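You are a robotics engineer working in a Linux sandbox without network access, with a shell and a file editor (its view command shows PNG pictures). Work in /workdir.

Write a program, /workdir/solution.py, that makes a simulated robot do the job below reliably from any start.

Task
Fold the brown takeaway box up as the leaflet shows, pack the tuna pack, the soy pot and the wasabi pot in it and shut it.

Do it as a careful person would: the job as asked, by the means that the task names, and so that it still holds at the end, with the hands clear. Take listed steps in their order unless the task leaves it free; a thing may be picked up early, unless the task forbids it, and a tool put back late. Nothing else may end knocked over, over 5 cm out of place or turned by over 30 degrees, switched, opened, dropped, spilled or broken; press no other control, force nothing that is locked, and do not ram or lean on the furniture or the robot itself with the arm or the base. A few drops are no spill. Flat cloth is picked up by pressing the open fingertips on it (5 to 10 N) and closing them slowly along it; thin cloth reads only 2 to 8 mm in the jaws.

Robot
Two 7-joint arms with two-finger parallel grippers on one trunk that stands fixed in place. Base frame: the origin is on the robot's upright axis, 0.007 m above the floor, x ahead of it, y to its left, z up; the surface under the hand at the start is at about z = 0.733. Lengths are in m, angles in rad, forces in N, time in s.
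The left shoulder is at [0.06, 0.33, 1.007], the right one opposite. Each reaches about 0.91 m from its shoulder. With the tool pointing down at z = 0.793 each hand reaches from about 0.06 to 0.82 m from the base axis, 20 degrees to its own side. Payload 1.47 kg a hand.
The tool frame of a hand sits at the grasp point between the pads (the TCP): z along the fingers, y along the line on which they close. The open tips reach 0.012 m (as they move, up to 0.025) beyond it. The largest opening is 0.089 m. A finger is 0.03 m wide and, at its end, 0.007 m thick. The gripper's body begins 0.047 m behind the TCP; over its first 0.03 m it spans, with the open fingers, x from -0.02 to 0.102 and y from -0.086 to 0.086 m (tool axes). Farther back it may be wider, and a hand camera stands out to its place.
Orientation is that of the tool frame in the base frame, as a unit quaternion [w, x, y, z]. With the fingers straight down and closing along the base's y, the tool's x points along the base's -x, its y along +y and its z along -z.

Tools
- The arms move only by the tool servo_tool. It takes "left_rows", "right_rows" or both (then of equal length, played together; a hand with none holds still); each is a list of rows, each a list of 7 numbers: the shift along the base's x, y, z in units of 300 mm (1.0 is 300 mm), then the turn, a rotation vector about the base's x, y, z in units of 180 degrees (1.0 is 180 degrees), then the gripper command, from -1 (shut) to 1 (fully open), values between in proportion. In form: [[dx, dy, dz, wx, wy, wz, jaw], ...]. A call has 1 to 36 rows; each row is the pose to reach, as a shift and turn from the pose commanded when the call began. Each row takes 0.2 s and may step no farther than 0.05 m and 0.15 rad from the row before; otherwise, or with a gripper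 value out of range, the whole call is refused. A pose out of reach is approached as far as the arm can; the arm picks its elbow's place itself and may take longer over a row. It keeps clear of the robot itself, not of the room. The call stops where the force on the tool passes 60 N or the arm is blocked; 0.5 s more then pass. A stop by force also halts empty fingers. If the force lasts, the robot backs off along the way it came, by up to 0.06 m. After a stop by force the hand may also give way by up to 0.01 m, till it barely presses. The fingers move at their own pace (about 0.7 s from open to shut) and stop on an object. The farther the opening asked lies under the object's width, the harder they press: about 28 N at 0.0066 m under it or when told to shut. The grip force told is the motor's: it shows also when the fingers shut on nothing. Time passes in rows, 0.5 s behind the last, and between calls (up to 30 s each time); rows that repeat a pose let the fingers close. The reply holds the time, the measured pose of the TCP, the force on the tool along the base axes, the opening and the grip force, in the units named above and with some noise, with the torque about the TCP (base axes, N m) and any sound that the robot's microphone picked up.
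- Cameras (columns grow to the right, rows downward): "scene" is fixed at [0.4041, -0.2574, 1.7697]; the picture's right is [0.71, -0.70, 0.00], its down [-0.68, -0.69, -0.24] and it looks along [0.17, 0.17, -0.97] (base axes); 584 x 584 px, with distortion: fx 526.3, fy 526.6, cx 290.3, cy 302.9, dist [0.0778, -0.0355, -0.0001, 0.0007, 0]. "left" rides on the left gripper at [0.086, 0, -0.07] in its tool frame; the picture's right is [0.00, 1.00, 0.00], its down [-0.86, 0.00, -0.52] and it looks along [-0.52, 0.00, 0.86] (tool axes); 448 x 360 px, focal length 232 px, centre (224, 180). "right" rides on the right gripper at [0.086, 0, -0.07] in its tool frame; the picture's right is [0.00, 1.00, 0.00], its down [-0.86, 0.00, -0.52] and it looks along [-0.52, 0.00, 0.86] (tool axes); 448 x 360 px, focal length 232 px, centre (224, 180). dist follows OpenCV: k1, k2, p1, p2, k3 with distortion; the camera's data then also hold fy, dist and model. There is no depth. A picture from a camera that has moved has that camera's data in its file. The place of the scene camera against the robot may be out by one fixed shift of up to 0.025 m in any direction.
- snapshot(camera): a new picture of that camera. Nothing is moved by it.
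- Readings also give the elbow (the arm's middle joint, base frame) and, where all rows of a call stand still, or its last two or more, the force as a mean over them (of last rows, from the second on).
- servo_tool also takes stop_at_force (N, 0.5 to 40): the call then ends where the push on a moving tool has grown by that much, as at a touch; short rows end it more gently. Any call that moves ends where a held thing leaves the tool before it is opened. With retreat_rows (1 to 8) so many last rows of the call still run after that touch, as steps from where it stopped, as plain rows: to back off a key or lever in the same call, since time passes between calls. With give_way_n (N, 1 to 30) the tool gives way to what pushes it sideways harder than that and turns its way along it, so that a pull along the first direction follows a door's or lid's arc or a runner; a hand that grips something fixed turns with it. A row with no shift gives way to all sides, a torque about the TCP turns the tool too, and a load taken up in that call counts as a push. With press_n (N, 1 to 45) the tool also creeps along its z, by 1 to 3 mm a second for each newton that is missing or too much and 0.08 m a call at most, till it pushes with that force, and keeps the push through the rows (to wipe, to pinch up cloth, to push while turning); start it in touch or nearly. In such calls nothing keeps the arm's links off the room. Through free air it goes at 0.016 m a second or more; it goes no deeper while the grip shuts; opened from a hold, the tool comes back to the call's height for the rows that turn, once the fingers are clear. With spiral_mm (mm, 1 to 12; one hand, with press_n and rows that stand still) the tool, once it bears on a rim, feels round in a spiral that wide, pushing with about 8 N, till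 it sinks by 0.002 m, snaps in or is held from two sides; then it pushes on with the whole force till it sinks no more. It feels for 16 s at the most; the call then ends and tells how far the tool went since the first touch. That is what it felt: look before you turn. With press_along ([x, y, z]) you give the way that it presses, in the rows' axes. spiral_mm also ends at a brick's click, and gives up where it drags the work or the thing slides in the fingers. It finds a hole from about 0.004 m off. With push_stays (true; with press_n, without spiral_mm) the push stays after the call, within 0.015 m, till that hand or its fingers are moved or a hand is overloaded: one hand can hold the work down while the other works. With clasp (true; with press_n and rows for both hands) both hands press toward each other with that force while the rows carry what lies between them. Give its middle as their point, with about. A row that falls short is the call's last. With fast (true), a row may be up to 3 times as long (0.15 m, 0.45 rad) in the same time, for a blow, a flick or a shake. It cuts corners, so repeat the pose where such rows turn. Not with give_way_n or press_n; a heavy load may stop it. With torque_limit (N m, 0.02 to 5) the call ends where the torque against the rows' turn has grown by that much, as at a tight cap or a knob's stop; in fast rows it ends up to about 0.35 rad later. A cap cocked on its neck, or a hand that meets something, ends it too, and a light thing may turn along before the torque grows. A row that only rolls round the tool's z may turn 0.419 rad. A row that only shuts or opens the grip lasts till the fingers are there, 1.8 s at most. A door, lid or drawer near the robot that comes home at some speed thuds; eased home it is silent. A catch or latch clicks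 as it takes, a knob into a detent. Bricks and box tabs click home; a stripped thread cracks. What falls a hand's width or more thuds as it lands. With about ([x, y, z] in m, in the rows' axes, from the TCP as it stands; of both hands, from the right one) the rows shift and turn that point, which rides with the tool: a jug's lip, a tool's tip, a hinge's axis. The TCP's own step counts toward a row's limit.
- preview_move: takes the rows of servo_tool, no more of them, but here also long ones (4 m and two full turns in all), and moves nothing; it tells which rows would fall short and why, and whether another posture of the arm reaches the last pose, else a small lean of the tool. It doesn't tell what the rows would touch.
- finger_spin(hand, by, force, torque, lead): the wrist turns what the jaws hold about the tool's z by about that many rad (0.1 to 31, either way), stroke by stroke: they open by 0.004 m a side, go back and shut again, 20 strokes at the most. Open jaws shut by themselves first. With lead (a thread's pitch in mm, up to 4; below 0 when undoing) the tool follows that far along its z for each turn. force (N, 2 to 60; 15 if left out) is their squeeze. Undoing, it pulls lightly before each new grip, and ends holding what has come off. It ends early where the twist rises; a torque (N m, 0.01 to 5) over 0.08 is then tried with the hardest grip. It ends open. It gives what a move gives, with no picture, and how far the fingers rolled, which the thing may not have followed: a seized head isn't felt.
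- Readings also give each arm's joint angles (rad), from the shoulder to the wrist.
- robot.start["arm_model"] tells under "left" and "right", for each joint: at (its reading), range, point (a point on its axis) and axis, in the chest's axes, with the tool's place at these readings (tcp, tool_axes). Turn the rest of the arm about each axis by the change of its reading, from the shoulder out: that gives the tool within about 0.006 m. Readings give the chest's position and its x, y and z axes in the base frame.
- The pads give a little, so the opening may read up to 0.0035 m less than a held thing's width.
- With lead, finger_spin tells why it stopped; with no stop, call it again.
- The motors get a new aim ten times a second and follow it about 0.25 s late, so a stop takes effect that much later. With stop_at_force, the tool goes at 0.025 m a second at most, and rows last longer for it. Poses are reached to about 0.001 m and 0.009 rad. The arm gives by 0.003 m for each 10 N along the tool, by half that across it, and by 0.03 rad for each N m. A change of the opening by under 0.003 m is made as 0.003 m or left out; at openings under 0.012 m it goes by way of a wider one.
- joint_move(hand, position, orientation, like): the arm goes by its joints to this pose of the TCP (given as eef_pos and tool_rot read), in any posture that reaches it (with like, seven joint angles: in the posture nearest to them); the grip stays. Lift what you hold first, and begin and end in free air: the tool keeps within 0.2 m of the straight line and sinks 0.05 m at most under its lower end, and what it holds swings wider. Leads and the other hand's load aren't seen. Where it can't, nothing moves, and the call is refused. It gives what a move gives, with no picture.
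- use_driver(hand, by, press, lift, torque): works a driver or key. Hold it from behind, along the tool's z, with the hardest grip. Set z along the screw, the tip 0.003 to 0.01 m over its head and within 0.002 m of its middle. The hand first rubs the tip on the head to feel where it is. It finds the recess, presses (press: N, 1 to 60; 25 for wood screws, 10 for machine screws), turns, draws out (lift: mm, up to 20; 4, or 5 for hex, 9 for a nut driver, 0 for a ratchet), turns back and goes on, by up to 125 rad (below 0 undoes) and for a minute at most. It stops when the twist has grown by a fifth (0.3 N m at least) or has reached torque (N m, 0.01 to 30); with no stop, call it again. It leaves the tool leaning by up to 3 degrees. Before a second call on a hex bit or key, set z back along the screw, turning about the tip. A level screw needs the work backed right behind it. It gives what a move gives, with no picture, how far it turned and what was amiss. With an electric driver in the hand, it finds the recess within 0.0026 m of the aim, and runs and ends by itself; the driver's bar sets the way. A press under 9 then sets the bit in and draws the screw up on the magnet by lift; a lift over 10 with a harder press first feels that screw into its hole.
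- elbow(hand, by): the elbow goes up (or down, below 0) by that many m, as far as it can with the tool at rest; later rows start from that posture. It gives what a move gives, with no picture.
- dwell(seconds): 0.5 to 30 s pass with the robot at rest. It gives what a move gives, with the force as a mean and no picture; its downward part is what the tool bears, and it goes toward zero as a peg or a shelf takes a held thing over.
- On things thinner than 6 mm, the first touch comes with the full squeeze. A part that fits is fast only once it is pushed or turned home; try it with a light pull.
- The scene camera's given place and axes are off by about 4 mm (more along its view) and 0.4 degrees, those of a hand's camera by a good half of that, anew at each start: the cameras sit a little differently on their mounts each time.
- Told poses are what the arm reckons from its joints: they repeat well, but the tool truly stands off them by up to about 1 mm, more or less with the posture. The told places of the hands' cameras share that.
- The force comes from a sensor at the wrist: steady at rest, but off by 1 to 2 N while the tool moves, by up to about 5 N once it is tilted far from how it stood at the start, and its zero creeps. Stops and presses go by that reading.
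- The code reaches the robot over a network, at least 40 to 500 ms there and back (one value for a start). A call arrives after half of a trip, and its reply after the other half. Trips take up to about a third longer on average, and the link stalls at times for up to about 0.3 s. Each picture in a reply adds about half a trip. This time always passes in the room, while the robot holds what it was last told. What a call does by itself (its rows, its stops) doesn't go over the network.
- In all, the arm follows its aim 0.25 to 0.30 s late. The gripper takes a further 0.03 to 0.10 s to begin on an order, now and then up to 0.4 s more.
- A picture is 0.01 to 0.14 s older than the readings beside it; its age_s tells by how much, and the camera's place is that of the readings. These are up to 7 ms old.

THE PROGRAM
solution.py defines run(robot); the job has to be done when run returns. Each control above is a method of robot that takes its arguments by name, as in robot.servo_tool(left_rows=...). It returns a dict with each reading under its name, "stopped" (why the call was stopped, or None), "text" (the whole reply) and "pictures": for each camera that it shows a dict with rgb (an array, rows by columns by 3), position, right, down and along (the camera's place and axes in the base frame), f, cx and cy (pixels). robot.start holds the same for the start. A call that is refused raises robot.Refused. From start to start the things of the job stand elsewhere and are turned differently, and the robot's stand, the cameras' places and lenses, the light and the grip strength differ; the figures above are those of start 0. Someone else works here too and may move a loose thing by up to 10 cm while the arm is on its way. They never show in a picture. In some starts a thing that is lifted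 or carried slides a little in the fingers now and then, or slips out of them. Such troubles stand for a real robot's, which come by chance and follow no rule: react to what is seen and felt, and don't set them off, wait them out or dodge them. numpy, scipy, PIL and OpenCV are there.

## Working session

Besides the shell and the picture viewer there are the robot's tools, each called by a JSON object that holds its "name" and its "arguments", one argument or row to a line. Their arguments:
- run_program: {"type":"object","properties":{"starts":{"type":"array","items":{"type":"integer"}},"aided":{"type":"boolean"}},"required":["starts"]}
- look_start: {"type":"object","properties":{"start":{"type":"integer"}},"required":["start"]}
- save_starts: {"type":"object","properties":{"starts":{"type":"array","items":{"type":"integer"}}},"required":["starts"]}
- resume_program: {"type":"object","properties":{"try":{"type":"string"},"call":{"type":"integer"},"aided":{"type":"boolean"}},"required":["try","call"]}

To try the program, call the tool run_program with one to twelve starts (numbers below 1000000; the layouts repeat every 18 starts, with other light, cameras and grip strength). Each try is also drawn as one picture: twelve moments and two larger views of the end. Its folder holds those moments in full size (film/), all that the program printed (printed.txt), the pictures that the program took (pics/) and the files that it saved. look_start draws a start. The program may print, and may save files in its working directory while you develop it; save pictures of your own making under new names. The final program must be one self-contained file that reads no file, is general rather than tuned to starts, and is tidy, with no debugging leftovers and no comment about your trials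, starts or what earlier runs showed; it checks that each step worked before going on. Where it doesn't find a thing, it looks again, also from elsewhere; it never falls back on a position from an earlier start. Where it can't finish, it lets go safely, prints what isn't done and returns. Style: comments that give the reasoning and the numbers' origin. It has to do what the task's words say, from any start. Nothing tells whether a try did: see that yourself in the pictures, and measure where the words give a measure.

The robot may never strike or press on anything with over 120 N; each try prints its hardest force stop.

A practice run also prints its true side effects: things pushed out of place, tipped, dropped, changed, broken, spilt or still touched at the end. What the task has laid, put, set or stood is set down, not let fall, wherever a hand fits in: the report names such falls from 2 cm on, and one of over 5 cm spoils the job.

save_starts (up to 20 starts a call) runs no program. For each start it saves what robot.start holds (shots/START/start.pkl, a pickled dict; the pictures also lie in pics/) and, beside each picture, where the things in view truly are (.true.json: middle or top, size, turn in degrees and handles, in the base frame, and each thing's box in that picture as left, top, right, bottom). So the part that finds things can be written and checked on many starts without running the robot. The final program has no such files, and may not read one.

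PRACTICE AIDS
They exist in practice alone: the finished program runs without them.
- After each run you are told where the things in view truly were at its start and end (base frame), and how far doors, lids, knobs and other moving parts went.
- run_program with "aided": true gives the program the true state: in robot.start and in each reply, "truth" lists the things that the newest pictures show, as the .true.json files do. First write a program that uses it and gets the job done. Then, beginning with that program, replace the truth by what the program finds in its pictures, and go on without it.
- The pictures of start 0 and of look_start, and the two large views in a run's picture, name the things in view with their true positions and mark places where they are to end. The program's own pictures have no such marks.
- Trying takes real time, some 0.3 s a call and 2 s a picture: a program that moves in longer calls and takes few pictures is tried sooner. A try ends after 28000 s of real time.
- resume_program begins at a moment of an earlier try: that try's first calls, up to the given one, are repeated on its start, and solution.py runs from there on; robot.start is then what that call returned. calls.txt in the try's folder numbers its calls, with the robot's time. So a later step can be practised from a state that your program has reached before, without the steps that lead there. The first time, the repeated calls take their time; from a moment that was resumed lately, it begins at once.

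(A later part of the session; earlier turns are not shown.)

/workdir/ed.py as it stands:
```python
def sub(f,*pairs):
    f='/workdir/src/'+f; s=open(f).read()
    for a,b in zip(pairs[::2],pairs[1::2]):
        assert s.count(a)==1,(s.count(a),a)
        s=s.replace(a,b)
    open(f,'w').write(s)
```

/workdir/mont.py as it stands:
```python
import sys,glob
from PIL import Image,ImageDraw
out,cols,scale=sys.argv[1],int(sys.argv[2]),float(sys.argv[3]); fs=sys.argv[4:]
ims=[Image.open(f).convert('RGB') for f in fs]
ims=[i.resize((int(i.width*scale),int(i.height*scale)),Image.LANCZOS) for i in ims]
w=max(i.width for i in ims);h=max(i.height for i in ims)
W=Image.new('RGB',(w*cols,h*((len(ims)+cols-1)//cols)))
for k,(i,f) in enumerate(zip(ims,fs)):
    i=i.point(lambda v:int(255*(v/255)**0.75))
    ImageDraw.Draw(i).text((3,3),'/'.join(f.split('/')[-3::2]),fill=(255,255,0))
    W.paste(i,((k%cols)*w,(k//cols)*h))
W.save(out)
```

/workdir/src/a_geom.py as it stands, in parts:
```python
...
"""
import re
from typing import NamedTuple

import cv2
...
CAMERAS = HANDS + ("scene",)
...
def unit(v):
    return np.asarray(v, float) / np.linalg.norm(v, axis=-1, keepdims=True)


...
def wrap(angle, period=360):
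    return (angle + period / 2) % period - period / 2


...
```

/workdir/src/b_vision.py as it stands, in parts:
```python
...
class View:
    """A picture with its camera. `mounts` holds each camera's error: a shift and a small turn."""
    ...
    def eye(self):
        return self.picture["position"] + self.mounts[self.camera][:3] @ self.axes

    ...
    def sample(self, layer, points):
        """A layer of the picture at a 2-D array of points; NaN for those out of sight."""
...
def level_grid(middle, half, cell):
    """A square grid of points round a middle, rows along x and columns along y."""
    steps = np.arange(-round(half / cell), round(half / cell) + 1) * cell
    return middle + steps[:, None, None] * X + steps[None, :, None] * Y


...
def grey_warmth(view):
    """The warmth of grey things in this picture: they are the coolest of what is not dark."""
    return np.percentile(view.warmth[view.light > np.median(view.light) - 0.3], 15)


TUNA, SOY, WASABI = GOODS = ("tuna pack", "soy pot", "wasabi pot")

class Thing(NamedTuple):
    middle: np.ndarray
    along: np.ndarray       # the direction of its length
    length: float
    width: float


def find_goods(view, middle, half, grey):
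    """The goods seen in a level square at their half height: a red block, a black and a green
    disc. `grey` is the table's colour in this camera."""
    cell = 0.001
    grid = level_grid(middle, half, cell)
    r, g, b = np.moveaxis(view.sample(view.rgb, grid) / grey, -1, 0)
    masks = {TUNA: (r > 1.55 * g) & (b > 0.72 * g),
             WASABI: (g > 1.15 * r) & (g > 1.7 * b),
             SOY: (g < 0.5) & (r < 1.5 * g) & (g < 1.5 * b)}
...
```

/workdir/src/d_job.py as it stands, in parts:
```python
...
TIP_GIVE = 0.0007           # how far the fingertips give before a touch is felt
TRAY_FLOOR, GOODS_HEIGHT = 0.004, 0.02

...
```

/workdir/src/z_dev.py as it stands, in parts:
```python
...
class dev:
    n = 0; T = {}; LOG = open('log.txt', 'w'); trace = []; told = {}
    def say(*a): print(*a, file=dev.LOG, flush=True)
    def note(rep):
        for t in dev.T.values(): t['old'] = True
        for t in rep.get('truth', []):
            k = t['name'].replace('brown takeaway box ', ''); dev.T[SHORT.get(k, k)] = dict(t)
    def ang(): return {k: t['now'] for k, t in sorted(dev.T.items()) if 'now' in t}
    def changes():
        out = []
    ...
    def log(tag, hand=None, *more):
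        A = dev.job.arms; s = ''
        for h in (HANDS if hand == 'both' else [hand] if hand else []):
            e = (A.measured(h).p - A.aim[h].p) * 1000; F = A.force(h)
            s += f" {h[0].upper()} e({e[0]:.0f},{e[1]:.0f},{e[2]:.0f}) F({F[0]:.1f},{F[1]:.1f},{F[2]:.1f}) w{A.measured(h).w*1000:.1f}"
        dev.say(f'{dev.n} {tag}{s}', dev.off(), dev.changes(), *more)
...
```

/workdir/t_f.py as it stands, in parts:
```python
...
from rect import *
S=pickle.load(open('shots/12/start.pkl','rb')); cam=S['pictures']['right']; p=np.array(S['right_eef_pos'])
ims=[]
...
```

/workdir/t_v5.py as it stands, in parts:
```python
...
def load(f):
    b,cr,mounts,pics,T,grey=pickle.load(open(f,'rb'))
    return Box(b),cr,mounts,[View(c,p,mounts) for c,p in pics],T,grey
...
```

```bash
cd /workdir && ./L "" "bend"; ./L tuck_wing; python3 mont.py v/m.png 4 1.0 runs/053_start{0,7,11}/pics/005_left.png runs/053_start3/pics/341_left.png
```

```text
runs/060_start5
278 bend 80 L e(-0,-4,14) F(-0.1,-0.8,14.9) R e(1,0,-0) F(4.0,-0.6,-2.0) box(0.7,-6.5,25.9,-0.6,tilt 17) fw=86
281 bend peak L e(-0,-4,14) F(0.3,-1.3,14.4) R e(1,0,3) F(0.1,0.1,4.0) box(0.7,-6.5,25.9,-0.6,tilt 17) fw=164
282 bend rest box(0.7,-6.5,25.9,-0.6,tilt 17) fw=96
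285 bend 80 L e(-0,-4,14) F(-0.2,-0.4,15.1) R e(0,-0,1) F(0.4,-2.2,-0.7) box(0.7,-6.5,25.9,-0.6,tilt 17) fla=88
288 bend peak L e(-0,-4,14) F(-0.2,-0.7,14.6) R e(1,1,1) F(-0.3,2.0,4.8) box(0.7,-6.5,25.9,-0.6,tilt 17) fla=172
289 bend rest box(0.7,-6.5,25.9,-0.6,tilt 17) fla=101
runs/060_start5
== tuck_wing call 337 t 630
339 squared L e(-0,0,-0) F(-0.6,0.8,0.4) w9.7 box(0.6,-0.5,-0.0,-0.4) 
346 held L e(7,-5,18) F(2.4,-1.9,34.1) box(0.5,0.2,-0.0,-0.4) inn=85 top=95
348 tuck (118, 0) R e(-1,0,0) F(0.5,-0.6,0.2) w68.0 box(0.5,0.2,-0.0,-0.4) bac=91 lid=27
349 tuck (130, 1) R e(-3,-0,-0) F(-4.9,-0.9,0.1) w68.9 box(0.5,0.2,1.0,-0.4) lid=43 nw=100
350 tuck (138, 1) R e(-3,-1,-1) F(-4.4,-1.5,0.2) w68.9 box(0.5,0.2,1.0,-0.4) lid=51
351 tuck (149, 0) R e(-1,-1,0) F(0.1,0.6,0.6) w67.5 box(0.5,0.2,-0.0,-0.4) lid=58 nw=88
352 tuck (156, 0, 0.123) R e(0,-0,1) F(1.4,0.4,1.6) w68.0 box(0.5,0.2,-0.0,-0.4) lid=64
353 eased L e(-0,-0,0) F(0.2,0.3,1.8) R e(-0,-0,0) F(0.0,1.1,1.8) w67.5 box(0.9,-0.4,-0.0,-0.4) 
354 away R e(-0,-0,0) F(0.1,0.6,0.4) w67.5 box(0.9,-0.4,-0.0,-0.4) 
355 lid 160 R e(0,-1,0) F(0.9,0.4,0.9) w68.0 box(0.9,-0.4,-0.0,-0.4) lid=68 90.6 68.3
356 lid 164 R e(-0,0,0) F(0.4,1.0,0.8) w67.5 box(0.9,0.6,-0.0,-0.4) lid=72 90.6 72.5
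357 lid 168 R e(-0,0,0) F(0.3,1.2,1.0) w67.5 box(0.9,1.6,-0.0,-0.4) lid=76 90.5 76.5
358 lid 172 R e(-1,0,1) F(0.0,0.3,0.3) w67.5 box(-0.2,2.5,-0.0,-0.4) lid=80 90.6 80.5
359 lid 176 R e(-0,-0,0) F(0.6,0.7,0.8) w68.0 box(0.8,3.6,-0.0,-0.4) lid=85 90.6 84.8
360 lid 179 R e(-0,0,1) F(0.2,0.6,0.6) w67.5 box(0.8,4.5,-0.0,-1.4) lid=88 90.6 87.8
361 lid 181 R e(-1,-0,1) F(0.2,1.1,0.8) w67.5 box(0.8,4.5,-0.0,-1.4) lid=90 90.5 89.9
362 lid 181 R e(-1,-0,1) F(0.2,1.2,0.8) w67.5 box(0.8,4.5,-0.0,-1.4)  90.5 89.9
363 lid 178 R e(-1,0,0) F(0.1,0.8,-0.3) w67.5 box(0.8,4.5,-0.0,-1.4)  90.5 89.9
364 lid 160 R e(-0,0,0) F(0.0,0.8,-0.2) w67.5 box(0.8,4.5,-0.0,-1.4)  90.5 89.9
365 lid 150 R e(-1,-0,0) F(0.1,0.6,-0.2) w67.5 box(0.8,4.5,-0.0,-1.4)  90.5 89.9
366 lid 150 R e(-1,-0,0) F(0.2,0.8,-0.2) w67.5 box(0.8,4.5,-0.0,-1.4)  90.5 89.9
== press_lid call 369 t 714
```

View /workdir/v/m.png

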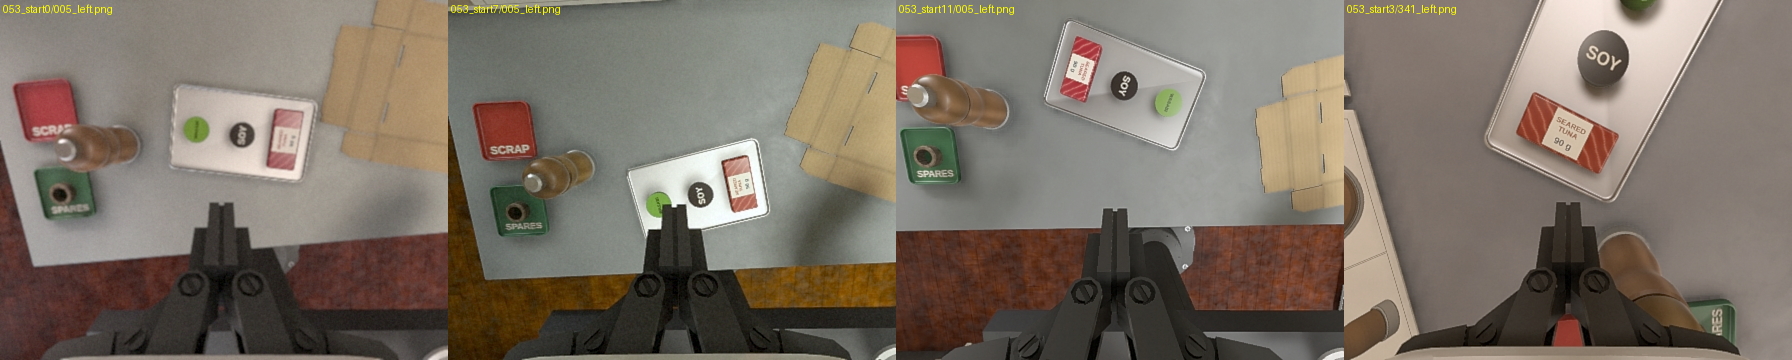

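```bash
cd /workdir; cp -r src bak/s060; python3 mont.py v/m.png 4 1.0 $(ls runs/060_start5/pics/*left.png | sed -n 2,9p) $(ls runs/053_start64/pics/*left.png | tail -10 | head -8); python3 - <<'E'
import json,glob,numpy as np
for s in range(18):
    T={}
    for f in glob.glob(f'shots/{s}/pics/*.true.json'):
        d=json.load(open(f))
        for t in (d if isinstance(d,list) else d['things']): T[t['name']]=t
    o=[]
    for k in ('tuna pack','soy pot','wasabi pot','order tray'):
        t=T.get(k)
        if t: o.append(f"{np.round(t['centre'][:2],3).tolist()} {np.round(np.array(t['size'])*1000).astype(int).tolist()}"+(f" {t['yaw']:.0f}" if k[0]=='t' else ''))
    print(s,*o)
E
```

```text
0 [0.569, 0.059] [106, 51, 20] -7 [0.578, 0.136] [46, 46, 20] [0.587, 0.215] [46, 46, 20] [0.578, 0.136] [151, 257, 8]
1 [0.501, 0.191] [95, 46, 20] 39 [0.457, 0.244] [48, 48, 21] [0.412, 0.3] [48, 48, 21] [0.457, 0.244] [161, 230, 8]
2 [0.475, 0.22] [108, 52, 20] -129 [0.532, 0.174] [42, 42, 21] [0.593, 0.126] [42, 42, 21] [0.532, 0.174] [146, 247, 8]
3 [0.55, 0.186] [96, 46, 19] 154 [0.516, 0.118] [48, 48, 23] [0.482, 0.047] [48, 48, 23] [0.516, 0.118] [159, 253, 8]
4 [0.615, 0.114] [99, 47, 21] 121 [0.555, 0.078] [44, 44, 20] [0.493, 0.041] [44, 44, 20] [0.555, 0.078] [144, 232, 8]
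5 [0.662, 0.31] [103, 49, 19] 132 [0.609, 0.262] [43, 43, 20] [0.554, 0.212] [43, 43, 20] [0.609, 0.262] [156, 238, 8]
6 [0.454, 0.145] [98, 47, 21] -59 [0.517, 0.183] [45, 45, 22] [0.583, 0.222] [45, 45, 22] [0.517, 0.183] [149, 246, 8]
7 [0.487, 0.045] [102, 49, 19] 14 [0.47, 0.118] [48, 48, 21] [0.451, 0.195] [48, 48, 21] [0.47, 0.118] [155, 253, 8]
8 [0.591, 0.202] [96, 46, 20] -154 [0.622, 0.138] [45, 45, 22] [0.654, 0.071] [45, 45, 22] [0.622, 0.138] [150, 236, 8]
9 [0.718, 0.115] [96, 46, 20] 69 [0.654, 0.14] [45, 45, 22] [0.589, 0.166] [45, 45, 22] [0.654, 0.14] [140, 227, 8]
10 [0.492, 0.07] [101, 48, 21] 14 [0.476, 0.136] [45, 45, 21] [0.459, 0.204] [45, 45, 21] [0.476, 0.136] [159, 226, 8]
11 [0.689, 0.234] [95, 46, 20] 161 [0.663, 0.161] [47, 47, 20] [0.636, 0.084] [47, 47, 20]
12 [0.498, 0.293] [101, 49, 20] -80 [0.572, 0.306] [47, 47, 19] [0.648, 0.32] [47, 47, 19]
13 [0.681, 0.206] [101, 49, 20] 136 [0.634, 0.157] [42, 42, 21] [0.585, 0.105] [42, 42, 21] [0.634, 0.157] [147, 227, 7]
14 [0.49, 0.235] [105, 51, 19] -102 [0.564, 0.219] [42, 42, 20] [0.642, 0.202] [42, 42, 20] [0.564, 0.219] [154, 254, 8]
15 [0.581, 0.199] [105, 50, 19] -133 [0.631, 0.151] [44, 44, 21] [0.684, 0.102] [44, 44, 21]
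16 [0.509, 0.295] [100, 48, 20] 162 [0.487, 0.231] [48, 48, 20] [0.465, 0.164] [48, 48, 20] [0.487, 0.231] [156, 225, 8]
17 [0.718, 0.102] [99, 48, 19] 58 [0.657, 0.14] [46, 46, 19] [0.594, 0.18] [46, 46, 19]
```

View /workdir/v/m.png

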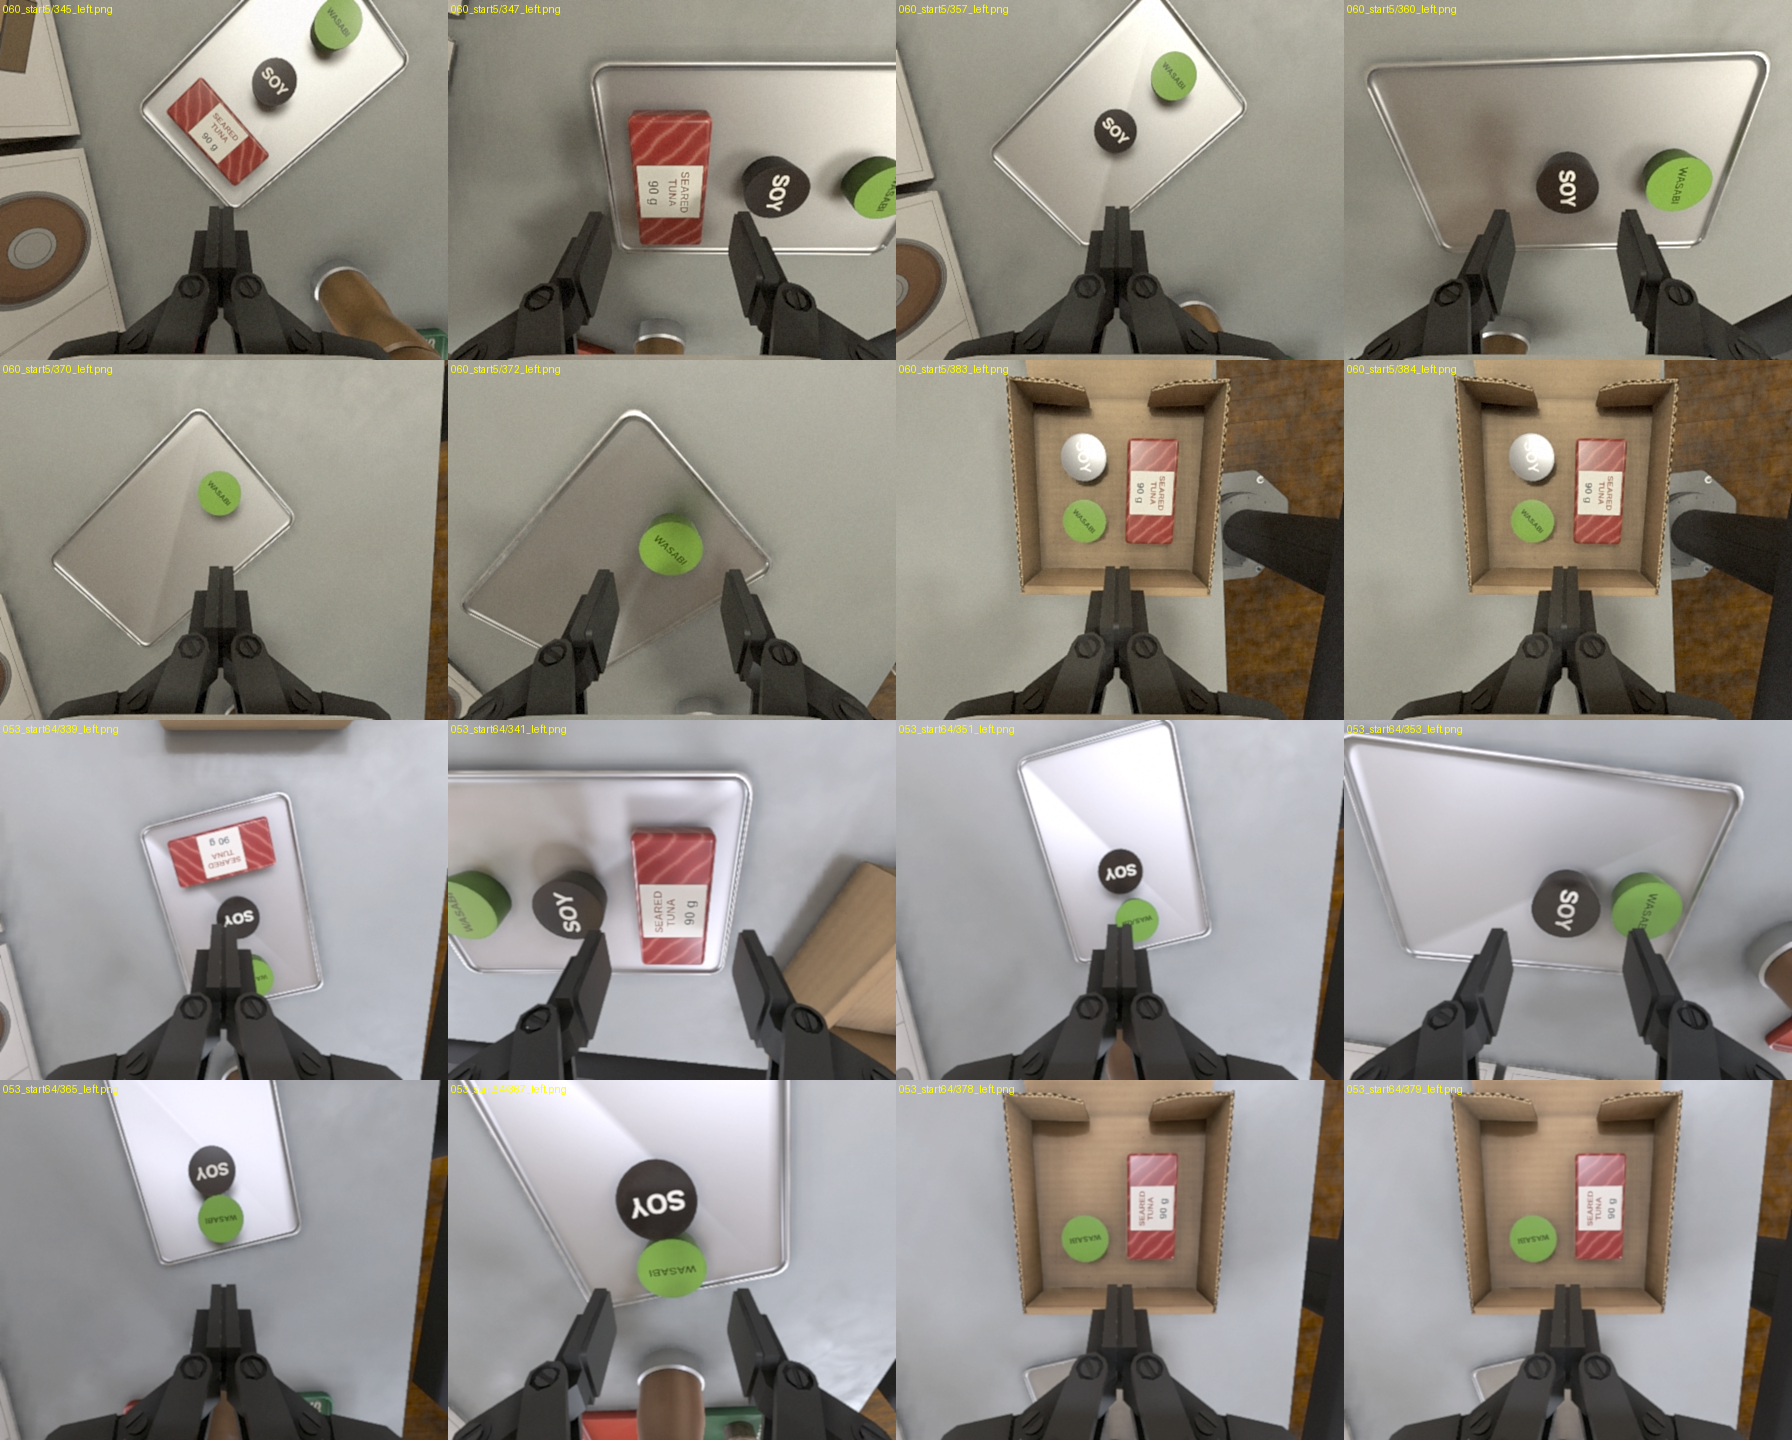

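{"name": "save_starts", "arguments": {
  "starts": [18,20,21,22,23,24,25,26,27,28,29,30,31,32,33,34,35,36,37,38]
}}

```text
shots/18: start.pkl, pics/000_scene.true.json, pics/000_right.true.json, pics/000_left.true.json
shots/20: start.pkl, pics/000_scene.true.json, pics/000_right.true.json, pics/000_left.true.json
shots/21: start.pkl, pics/000_scene.true.json, pics/000_right.true.json, pics/000_left.true.json
shots/22: start.pkl, pics/000_scene.true.json, pics/000_right.true.json, pics/000_left.true.json
shots/23: start.pkl, pics/000_scene.true.json, pics/000_right.true.json, pics/000_left.true.json
shots/24: start.pkl, pics/000_scene.true.json, pics/000_right.true.json, pics/000_left.true.json
shots/25: start.pkl, pics/000_scene.true.json, pics/000_right.true.json, pics/000_left.true.json
shots/26: start.pkl, pics/000_scene.true.json, pics/000_right.true.json, pics/000_left.true.json
shots/27: start.pkl, pics/000_scene.true.json, pics/000_right.true.json, pics/000_left.true.json
shots/28: start.pkl, pics/000_scene.true.json, pics/000_right.true.json, pics/000_left.true.json
shots/29: start.pkl, pics/000_scene.true.json, pics/000_right.true.json, pics/000_left.true.json
shots/30: start.pkl, pics/000_scene.true.json, pics/000_right.true.json, pics/000_left.true.json
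shots/31: start.pkl, pics/000_scene.true.json, pics/000_right.true.json, pics/000_left.true.json
shots/32: start.pkl, pics/000_scene.true.json, pics/000_right.true.json, pics/000_left.true.json
shots/33: start.pkl, pics/000_scene.true.json, pics/000_right.true.json, pics/000_left.true.json
shots/34: start.pkl, pics/000_scene.true.json, pics/000_right.true.json, pics/000_left.true.json
shots/35: start.pkl, pics/000_scene.true.json, pics/000_right.true.json, pics/000_left.true.json
shots/36: start.pkl, pics/000_scene.true.json, pics/000_right.true.json, pics/000_left.true.json
shots/37: start.pkl, pics/000_scene.true.json, pics/000_right.true.json, pics/000_left.true.json
shots/38: start.pkl, pics/000_scene.true.json, pics/000_right.true.json, pics/000_left.true.json
```

```bash
cd /workdir && grep -B1 -A1 click runs/05[1-3]*/log.txt | cut -c1-170; cat t_v2.py t_v5.py; ls runs/05*/look*.pkl | wc -l; nproc
```

```text
runs/051_start19/log.txt-214 rock 0 L e(2,-0,4) F(-0.4,1.9,7.5) w9.6 box(-0.7,-0.0,-0.2,-0.1) top=71
runs/051_start19/log.txt:   ! 215 ['heard: click, click']
runs/051_start19/log.txt-215 rock -8 L e(2,2,4) F(-1.5,6.9,8.4) w12.7 box(0.3,-0.0,-0.2,-0.1) inn=100 top=81
--
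runs/052_start64/log.txt-216 regrip L e(-0,-1,3) F(0.2,0.2,4.6) w9.7 box(-0.8,-3.6,0.4,-0.0) 
runs/052_start64/log.txt:   ! 220 ['heard: click, click']
runs/052_start64/log.txt-223 seat L e(4,-6,19) F(-0.4,0.0,22.2) w0.0 box(-0.8,-2.6,0.4,-0.0) inn=91 top=88
--
runs/053_start3/log.txt-217 squeeze 60 L e(1,-0,5) F(0.4,-0.3,3.6) w9.1 box(0.2,-2.4,0.0,0.2) inn=101
runs/053_start3/log.txt:   ! 221 ['heard: click, click']
runs/053_start3/log.txt-224 seat L e(4,-5,19) F(0.2,-0.1,22.8) w0.0 box(0.2,-2.4,0.0,0.2) inn=90 top=89
--
runs/053_start5/log.txt-   ! 212 ['fingers rolled: -0.105', 'strokes: 1']
runs/053_start5/log.txt:   ! 213 ['heard: click, click']
runs/053_start5/log.txt-213 squeeze 45 L e(0,-1,3) F(0.5,0.2,3.7) w9.2 box(-0.1,-3.2,-0.0,0.4) inn=100
--
runs/053_start64/log.txt-== tuck_wing call 341 t 677.9 box(-0.7,-1.5,0.8,-0.1) bac=20 fbe=92 ffe=90 fs=89 fw=95 fla=96 fro=90 inn=107 nbe=92 nfe=90 ns=89 nw=52 top=72
runs/053_start64/log.txt:   ! 346 ['heard: click, click']
runs/053_start64/log.txt-349 tuck 100 R e(-1,0,0) F(0.0,-0.2,0.3) w67.6 box(-0.7,-1.5,0.8,-0.1) inn=88 lid=10 top=92
import pickle,json,time,sys,glob,collections
exec(open('src/a_geom.py').read()+open('src/b_vision.py').read())
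np.set_printoptions(precision=1,suppress=True,linewidth=200)
class dev:
    def fit(views,matches,result): dev.m=matches; dev.r=result
    def say(*a): pass
def load(f):
    b,cr,mounts,pics,T,grey=pickle.load(open(f,'rb'))
    return Box(b),cr,mounts,[View(c,p,mounts) for c,p in pics],T,grey
def err(box,T):
    b=T['brown takeaway box']; e=box.local(np.array(b['centre']))*1e3
    return np.array([e[0],e[1],wrap(b['yaw']-180-box['yaw'])])
def groups(box,views,G):
    places=box.edges()[0]; names=list(PANELS)
    for v in views:
        n,pl,th,acc=match_edges(v,box,0.004)
        r=-(dot(v.seen(places[n]),pl)+th)*1e3
        for i,x in zip(n,r):
            o=np.cross(EDGE_DIRECTION[i],Z); G[(names[EDGE_PANEL[i]],int(round(np.degrees(np.arctan2(o[1],o[0]))/45)*45))][v.camera=='scene'].append(x)
def show(G):
    for k,v in sorted(G.items()):
        if len(v[0])+len(v[1])>60: print(k,*[f'{np.median(a):.1f}({len(a)})' if a else '-' for a in v],end='; ')
    print()
if __name__=='__main__':
  G=collections.defaultdict(lambda:([],[]))
  for d in '051_start19 051_start64 051_start8 053_start3 053_start5'.split():
    box,cr,mounts,views,T,_=load(sorted(glob.glob(f'runs/{d}/look*.pkl'))[1])
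    seen = Box(box); search_box(seen, views[2::3], 0.04, 0)
    mounts["scene"][:3] = views[2].axes @ (box.point([0, 0, 0]) - seen.point([0, 0, 0]))
    fit_box(box, views, {"x": 0.02, "y": 0.02, "z": 0.0005, "yaw": 5, "scale": 1e-5}, calibrate=True)
    print(d,err(box,T),(box['z']-T['brown takeaway box']['foot_top_z'][0])*1e3); groups(box,views,G)
  show(G)
import sys,pickle,glob,numpy as np
src=open('src/a_geom.py').read()+open('src/b_vision.py').read()
def sub(a,b):
    global src
    assert src.count(a)==1,a
    src=src.replace(a,b)
v=sys.argv[1]
if 'D' in v:
    sub('0.1494, 0.198,','0.1494, 0.199,'); sub('(0.089, 0.1465), (0.124, 0.1465), (0.135, 0.126)','(0.089, 0.147), (0.125, 0.147), (0.135, 0.128)')
if 'B' in v: sub('np.hypot(0.0006, 0.4 * pixel[good, 0])','np.hypot(0.0004, 0.8 * pixel[good, 0])')
if 'C' in v:
    sub('''        self.light = np.log(self.rgb.mean(axis=2))
''','''        self.light = np.log(self.rgb.mean(axis=2))
''')
    sub('''    weight = np.maximum(step - 0.7 * height[:, None], 0) * close + 1e-9
''','''    weight = np.maximum(step - 0.7 * height[:, None], 0) * close * np.exp(KK * np.nan_to_num(beside(view.light, 0 * gap))) + 1e-9
''')
if 'E' in v:
    sub('''    weight = np.maximum(step - 0.7 * height[:, None], 0) * close + 1e-9
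''','''    step = np.nan_to_num(step * close * np.exp(KK * (beside(view.light, gap) + beside(view.light, -gap)) / 2))
    weight = np.maximum(step - 0.7 * step.max(axis=1, keepdims=True), 0) + 1e-9
''')
if 'G' in v: sub('(0, 0), 0.7)','(0, 0), 0.45)')
KK=float(sys.argv[2]) if len(sys.argv)>2 else 1
exec(src)
np.set_printoptions(precision=2,suppress=True,linewidth=200)
class dev:
    def fit(*a): pass
def load(f):
    b,cr,mounts,pics,T,grey=pickle.load(open(f,'rb'))
    return Box(b),cr,mounts,[View(c,p,mounts) for c,p in pics],T,grey
def err(box,T):
    b=T['brown takeaway box']; e=box.local(np.array(b['centre']))*1e3
    return np.array([e[0],e[1],wrap(b['yaw']-180-box['yaw'])])
E=[];S=[];A=[]
for d in '051_start19 051_start8 053_start3 053_start5 053_start64'.split():
  fs=sorted(glob.glob(f'runs/{d}/look*.pkl'))
  box,cr,M,views,T,_=load(fs[1])
  seen = Box(box); search_box(seen, views[2::3], 0.04, 0)
  M["scene"][:3] = views[2].axes @ (box.point([0, 0, 0]) - seen.point([0, 0, 0]))
  fit_box(box, views, {"x": 0.02, "y": 0.02, "z": 0.0005, "yaw": 5, "scale": .02}, calibrate=True); sc,z=box['scale'],box['z']; S.append(sc)
  for f in fs[2::2]:
    box,cr,mounts,views,T,_=load(f); mounts.update(M); box.update(scale=sc,z=z)
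    if 'lid' in cr and cr['lid'][0]>10: continue
    search_box(box,views,0.04,10); u=fit_box(box,views,{"x": 0.02, "y": 0.02, "yaw": 5, **{n: p for n, (_, p) in cr.items()}}); E.append(err(box,T))
    A+=[box[k]-T[k]['now'] for k in cr if u[k]<1.5 and cr[k][1]>3 and not T[k].get('old')]
E=np.array(E); print(sys.argv[1:],'mean',E.mean(0),'rms',np.sqrt((E**2).mean(0)),'max',np.abs(E).max(0),'scale',(np.array(S)-1)*1e3,'ang',np.round(np.sqrt(np.mean(np.square(A))),2))
129
2
```

```bash
cd /workdir && python3 - <<'E'
s=open('src/b_vision.py').read()
s=s[:s.index('def find_goods')]+'''def blobs_in(mask, unseen):
    """The convex outlines of a mask's patches that lie wholly in sight, without print and specks."""
    disc = cv2.getStructuringElement(cv2.MORPH_ELLIPSE, (7, 7))
    mask = cv2.morphologyEx(cv2.morphologyEx(np.uint8(mask), cv2.MORPH_CLOSE, disc), cv2.MORPH_OPEN, disc)
    return [cv2.convexHull(c) for c in cv2.findContours(mask, cv2.RETR_EXTERNAL, cv2.CHAIN_APPROX_NONE)[0]
            if 250 < cv2.contourArea(c) < 9000 and not unseen[c[:, 0, 1], c[:, 0, 0]].any()]


def find_goods(view, middle, half, grey):
    """The goods seen in a level square at their half height: a red block, a black and a green
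    disc. `grey` is the table's colour in this camera."""
    cell = 0.001
    grid = level_grid(middle, half, cell)
    r, g, b = np.moveaxis(np.log(view.sample(view.rgb, grid) / grey), -1, 0)
    red = r - g - 0.7 * (g - b)     # about nil for grey, and for the brown of card and wood too
    # Glare and the tray's reflections change the colours, so several limits are tried for each.
    masks = {TUNA: [red > limit for limit in (0.12, 0.2, 0.35)],
             WASABI: [(red < -limit) & (g - b > 1.3 * (g - r)) for limit in (0.2, 0.35, 0.5)],
             SOY: [(g < np.log(limit)) & (np.abs(red) < 0.2) & (r - b < 0.4) for limit in (0.4, 0.55, 0.7)]}
    unseen = cv2.dilate(np.uint8(np.isnan(g)), np.ones((5, 5))) > 0
    found = {}
    for name in GOODS:
        usual, play = SHAPES[name]
        best = 1.0
        for blobs in (blobs_in(mask, unseen) for mask in masks[name]):
            # A label may part a thing in two.
            for blob in blobs + [cv2.convexHull(np.vstack(pair)) for pair in combinations(blobs, 2)]:
                corners = cv2.boxPoints(cv2.minAreaRect(blob))[:, ::-1] * cell
                sides = sorted(np.diff(corners[:3], axis=0), key=np.linalg.norm)[::-1]
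                size, place = np.linalg.norm(sides, axis=1), grid[0, 0] + [*corners.mean(axis=0), 0]
                fill = cv2.contourArea(blob) * cell ** 2 / size.prod()
                sight = place - view.eye()
                size -= np.abs(unit(sides) @ sight[:2] / sight[2]) * GOODS_HEIGHT    # its wall shows too
                misfit = np.linalg.norm((np.r_[size, size[1] / size[0], fill] - usual) / play)
                if misfit < best:
                    best, found[name] = misfit, Thing(place, unit([*sides[0], 0]), *size)
                    dev.misfit[name] = misfit, fill  #DEV
    return found
'''
s=s.replace('''

class Thing(''','''GOODS_HEIGHT = 0.02
# Length, width, their ratio and the share of its rectangle that a thing fills; then how far each may be out.
POT_SHAPE = (0.046, 0.044, 0.98, 0.8), (0.012, 0.012, 0.25, 0.08)
SHAPES = {TUNA: ((0.101, 0.049, 0.48, 0.95), (0.022, 0.016, 0.16, 0.1)), SOY: POT_SHAPE, WASABI: POT_SHAPE}


class Thing(''')
open('src/b_vision.py','w').write(s)
from ed import sub
sub('a_geom.py','import re\n','import re\nfrom itertools import combinations\n')
sub('d_job.py','TRAY_FLOOR, GOODS_HEIGHT = 0.004, 0.02','TRAY_FLOOR = 0.004')
sub('z_dev.py','n = 0; T = {};','n = 0; misfit = {}; T = {};')
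E
cat > t_g.py <<'E'
from t_v2 import *
import t_v2
dev.misfit={}
M={c:np.zeros(6) for c in CAMERAS}
def truth(s):
    T={}
    for f in glob.glob(f'shots/{s}/pics/*.true.json'):
        d=json.load(open(f))
        for t in (d if isinstance(d,list) else d['things']): T[t['name']]=t
    return T
def grey_of(v):
    m=(v.light>np.median(v.light)-0.3)&(np.abs(v.warmth-grey_warmth(v))<0.08); return np.median(v.rgb[m],axis=0)
R=collections.defaultdict(list); miss=[]
def check(tag,v,T,mid,half,grey):
    F=find_goods(v,mid,half,grey)
    for k in GOODS:
        if k not in T: continue
        c=np.array(T[k]['centre']); vis=np.isfinite(v.sample(v.light,level_grid(c,0.05 if k==TUNA else 0.03,0.01))).all()
        if k in F:
            g=F[k]; e=(g.middle-c)*1e3
            if np.hypot(*e[:2])>(45 if v.camera=='scene' else 15): print('FALSE',tag,k,g.middle*1e3,dev.misfit[k])
            else: R[v.camera=='scene',k].append([e[0],e[1],(g.length-T[k]['size'][0])*1e3,(g.width-T[k]['size'][1])*1e3,wrap(np.degrees(np.arctan2(g.along[1],g.along[0]))-T[k]['yaw'],180)*(k==TUNA),dev.misfit[k][0]*10,dev.misfit[k][1]*100])
        elif vis:
            im=np.nan_to_num(v.sample(v.rgb,level_grid(c,0.07,0.001))).clip(0,255).astype(np.uint8).copy(); cv2.putText(im,tag,(0,10),0,0.4,(255,255,0)); miss.append(im)
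if __name__=='__main__':
  for d in sorted(glob.glob('shots/*')):
    s=d[6:]; st=pickle.load(open(d+'/start.pkl','rb')); T=truth(s)
    for c in ('left','scene'):
        v=View(c,st['pictures'][c],M); check(s+c[0],v,T,np.array([0.55,0.15,T[TUNA]['centre'][2]]),0.4,grey_of(v))
  for k,e in R.items(): e=np.array(e); print(k,len(e),'mean',e.mean(0),'sd',e.std(0),'max',np.abs(e).max(0))
  while len(miss)%10: miss.append(0*miss[0])
  cv2.imwrite('v/m.png',np.vstack([np.hstack(miss[i:i+10]) for i in range(0,len(miss),10)])[...,::-1])
E
time python3 t_g.py
```

```text
FALSE 10s soy pot [394.  187.5 759. ] (np.float64(0.9610544588640544), np.float32(0.7684295))
FALSE 22l soy pot [906.1 141.9 754. ] (np.float64(0.7331457928964731), np.float32(0.7828309))
FALSE 26s soy pot [447.5 172.5 763. ] (np.float64(0.3749019192558481), np.float32(0.7864266))
FALSE 3s soy pot [491.2 168.1 745. ] (np.float64(0.5544977327556339), np.float32(0.802551))
FALSE 35s soy pot [ 384. -119.  754.] (np.float64(0.9575253163769142), np.float32(0.7876982))
FALSE 6s soy pot [398.1  30.  747. ] (np.float64(0.3640107104703858), np.float32(0.8178123))
(False, 'tuna pack') 35 mean [ 1.6 -0.1  0.  -0.2  0.2  2.8 96.1] sd [2.2 2.1 3.4 3.  0.6 1.2 1.3] max [ 6.   3.9  6.9  7.8  1.3  6.3 98.1]
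(False, 'soy pot') 34 mean [ 2.6  0.9 -2.6 -3.2  0.   5.2 80.7] sd [2.2 1.9 2.3 2.  0.  2.1 1. ] max [ 6.8  6.3  5.2  7.6  0.   9.5 83.1]
(False, 'wasabi pot') 35 mean [ 3.9  0.5 -2.  -0.   0.   4.5 79.6] sd [2.5 1.8 1.6 2.3 0.  1.9 0.8] max [11.2  4.5  4.5  5.   0.   8.9 82. ]
(True, 'tuna pack') 31 mean [ 5.2  4.   1.7  1.   0.   3.  95.8] sd [6.7 8.8 2.6 2.1 0.6 1.5 2.3] max [17.6 18.7  6.7  4.6  1.4  9.  98.4]
(True, 'soy pot') 25 mean [ 5.3  5.3 -1.  -2.   0.   3.3 80.2] sd [6.5 8.1 2.2 2.3 0.  1.5 1. ] max [18.  17.   6.3  7.4  0.   5.9 82.8]
(True, 'wasabi pot') 35 mean [ 6.2  5.8 -0.7 -0.8  0.   2.8 79.9] sd [6.7 9.3 2.  1.7 0.  1.2 0.6] max [17.  20.8  4.5  4.4  0.   5.7 81.5]
real	0m8.492s
user	0m7.164s
sys	0m1.351s
```

View /workdir/v/m.png

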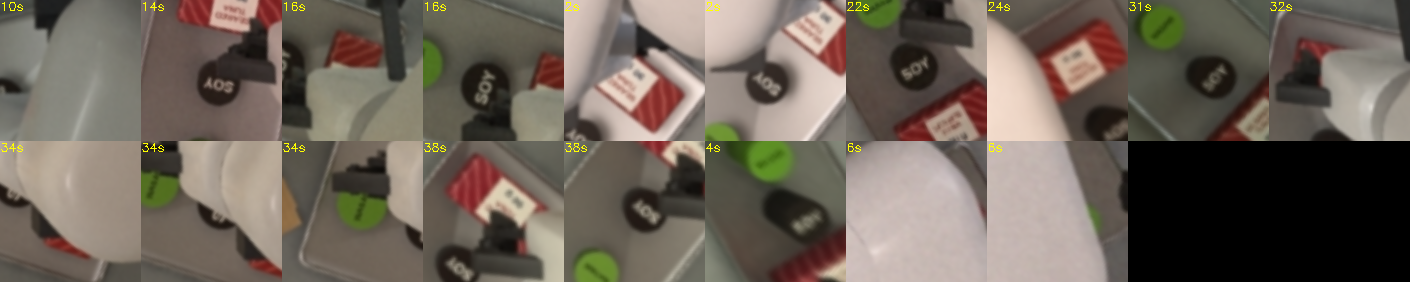

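```bash
cd /workdir && python3 -c "
from ed import sub
sub('b_vision.py','(0.4, 0.55, 0.7)','(0.2, 0.28, 0.4, 0.55, 0.7)')" && python3 t_g.py | cut -c1-150; cat runs/060_start5/pics/345_left.json | tr -d ' \n' | cut -c1-400; cat > t_g2.py <<'E'
from t_g import *
def pic(f):
    j=json.load(open(f[:-4]+'.json')); p={k:np.array(v) if isinstance(v,list) else v for k,v in j.items()}; p['rgb']=cv2.imread(f)[...,::-1]; return View('left',p,M)
if __name__=='__main__':
 for d,s,ns in (('053_start0',0,[]),('053_start7',7,[]),('053_start11',11,[]),('053_start3',3,[341]),('051_start8',8,[]),('060_start5',5,[345,347,357,360,370,372,383]),('053_start64',10,[339,341,351,353,365,367,378])):
    T=truth(s); v=pic(f'runs/{d.replace("060","053")}/pics/005_left.png'); grey=grey_of(v)
    if s==10: T=load(sorted(glob.glob(f'runs/{d}/look*.pkl'))[0])[4]
    for n in [5]+ns:
        if n!=5: v=pic(f'runs/{d}/pics/{n}_left.png')
        F=find_goods(v,np.array([0.55,0.1,T[TUNA]['centre'][2]]),0.35,grey)
        print(d,n,*[f"{k[0]} {(g.middle-T[k]['centre'])[:2]*1e3} {(np.array(g[2:])-T[k]['size'][:2])*1e3} {dev.misfit[k][0]:.1f};" for k,g in F.items()])
E
echo; python3 t_g2.py
```

```text
FALSE 10s soy pot [394.  187.5 759. ] (np.float64(0.9610544588640544), np.float32(0.7684295))
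FALSE 22l soy pot [906.1 141.9 754. ] (np.float64(0.7331457928964731), np.float32(0.7828309))
FALSE 26s soy pot [447.5 172.5 763. ] (np.float64(0.3749019192558481), np.float32(0.7864266))
FALSE 3s soy pot [491.2 168.1 745. ] (np.float64(0.5544977327556339), np.float32(0.802551))
FALSE 35s soy pot [ 384. -119.  754.] (np.float64(0.9575253163769142), np.float32(0.7876982))
FALSE 6s soy pot [398.1  30.  747. ] (np.float64(0.3640107104703858), np.float32(0.8178123))
(False, 'tuna pack') 35 mean [ 1.6 -0.1  0.  -0.2  0.2  2.8 96.1] sd [2.2 2.1 3.4 3.  0.6 1.2 1.3] max [ 6.   3.9  6.9  7.8  1.3  6.3 98.1]
(False, 'soy pot') 34 mean [ 2.6  0.9 -2.6 -3.2  0.   5.2 80.7] sd [2.2 1.9 2.3 2.  0.  2.1 1. ] max [ 6.8  6.3  5.2  7.6  0.   9.5 83.1]
(False, 'wasabi pot') 35 mean [ 3.9  0.5 -2.  -0.   0.   4.5 79.6] sd [2.5 1.8 1.6 2.3 0.  1.9 0.8] max [11.2  4.5  4.5  5.   0.   8.9 82. ]
(True, 'tuna pack') 31 mean [ 5.2  4.   1.7  1.   0.   3.  95.8] sd [6.7 8.8 2.6 2.1 0.6 1.5 2.3] max [17.6 18.7  6.7  4.6  1.4  9.  98.4]
(True, 'soy pot') 27 mean [ 4.8  5.6 -1.1 -2.4  0.   3.6 80.2] sd [6.7 8.4 2.2 2.5 0.  1.9 1. ] max [18.  19.3  6.3  7.8  0.   9.2 82.8]
(True, 'wasabi pot') 35 mean [ 6.2  5.8 -0.7 -0.8  0.   2.8 79.9] sd [6.7 9.3 2.  1.7 0.  1.2 0.6] max [17.  20.8  4.5  4.4  0.   5.7 81.5]
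{"position":[0.6574,0.3121,1.0008],"right":[-1.0,-0.0066,0.0006],"down":[-0.0064,0.9807,0.1954],"along":[-0.0018,0.1954,-0.9807],"f":231.6,"cx":224.0,"cy":180.0,"age_s":0.032}

053_start0 5 t [1.3 2.4] [ 1.8 -1.2] 0.4; s [1. 2.] [-4.6 -4.7] 0.5; w [2. 4.] [-0.5 -2.3] 0.1;
053_start7 5 t [-0.1 -1.4] [-0.5 -0.2] 0.2; s [ 0.5 -0.2] [ -5.1 -11.6] 0.9; w [-0.9  2.7] [-3.7 -5.3] 0.2;
053_start11 5 t [-3.5  3.1] [4.  2.3] 0.2; s [-401.1   81.8] [-3.  -1.9] 0.3; w [-2.5  3. ] [-3.  -2.6] 0.2;
053_start3 5 t [-1.7  0.1] [0.4 1.5] 0.4; s [-3. -0.] [-5.  -7.3] 0.4; w [-2.5 -1.5] [-2.8 -3.7] 0.1;
053_start3 341 t [-1.4  1.2] [1.6 1.4] 0.4;
051_start8 5 t [-4.5  0. ] [3.2 2.4] 0.2; s [-3.7 -0.7] [-0.9  0.8] 0.3; w [-2.5 -1. ] [-2.  -1.6] 0.3;
060_start5 5 t [-4.4  0.5] [2.8 0.6] 0.3; s [-2.7  2.3] [-4.1 -2.9] 0.7; w [-2.5  1.5] [-0.1  0.7] 0.3;
060_start5 345 t [0.7 2.6] [-0.4 -1.1] 0.4; s [0.4 4.4] [-2.1 -5.8] 0.8;
060_start5 347 t [-2.8  4.9] [-5.1  2.3] 0.4;
060_start5 357 s [1.  3.5] [-0.1 -1.4] 0.4; w [-0.5  2. ] [-3.4 -4.5] 0.7;
060_start5 360 s [-1.9  6.7] [-3.6 -3.1] 0.7; w [-3.5  4.5] [-4.6 -0.5] 0.9;
060_start5 370 w [1.  3.5] [1.9 0.7] 0.1;
060_start5 372 w [2.1 6.8] [-3.3 -1.7] 0.6;
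060_start5 383 t [-223.  -442.5] [1.9 0.3] 0.4; w [ -48.  -315.5] [ 0.  -0.3] 0.3;
053_start64 5 t [-2.   0.8] [-0.2  1.5] 0.2; s [-1.3  0.7] [-7.2 -2.5] 0.9; w [-3.5  2.5] [-4.1 -1.8] 0.6;
053_start64 339 t [-0.2  1.4] [1.  1.5] 0.4;
053_start64 341 t [-3.5  0.1] [-3.7  2.4] 0.4;
053_start64 351 s [-1.5 20.5] [ 0.5 -0.8] 0.1; w [-2.5  2.5] [-2.1 -4.1] 0.6;
053_start64 353 s [ 1.9 21.1] [-1.2 -2.6] 0.5; w [1.  4.7] [-3.3 -1.8] 0.5;
053_start64 365 s [-8.9 30.9] [-2.3 -0.3] 0.4; w [-0.2  8.9] [ 0.9 -0.8] 0.1;
053_start64 367 s [-8.3 33.8] [ 0.2 -3.4] 0.3;
053_start64 378 t [ -63.  -211.5] [ 1.7 -2.7] 0.3; w [  37. -315.] [2.  0.7] 0.2;
```

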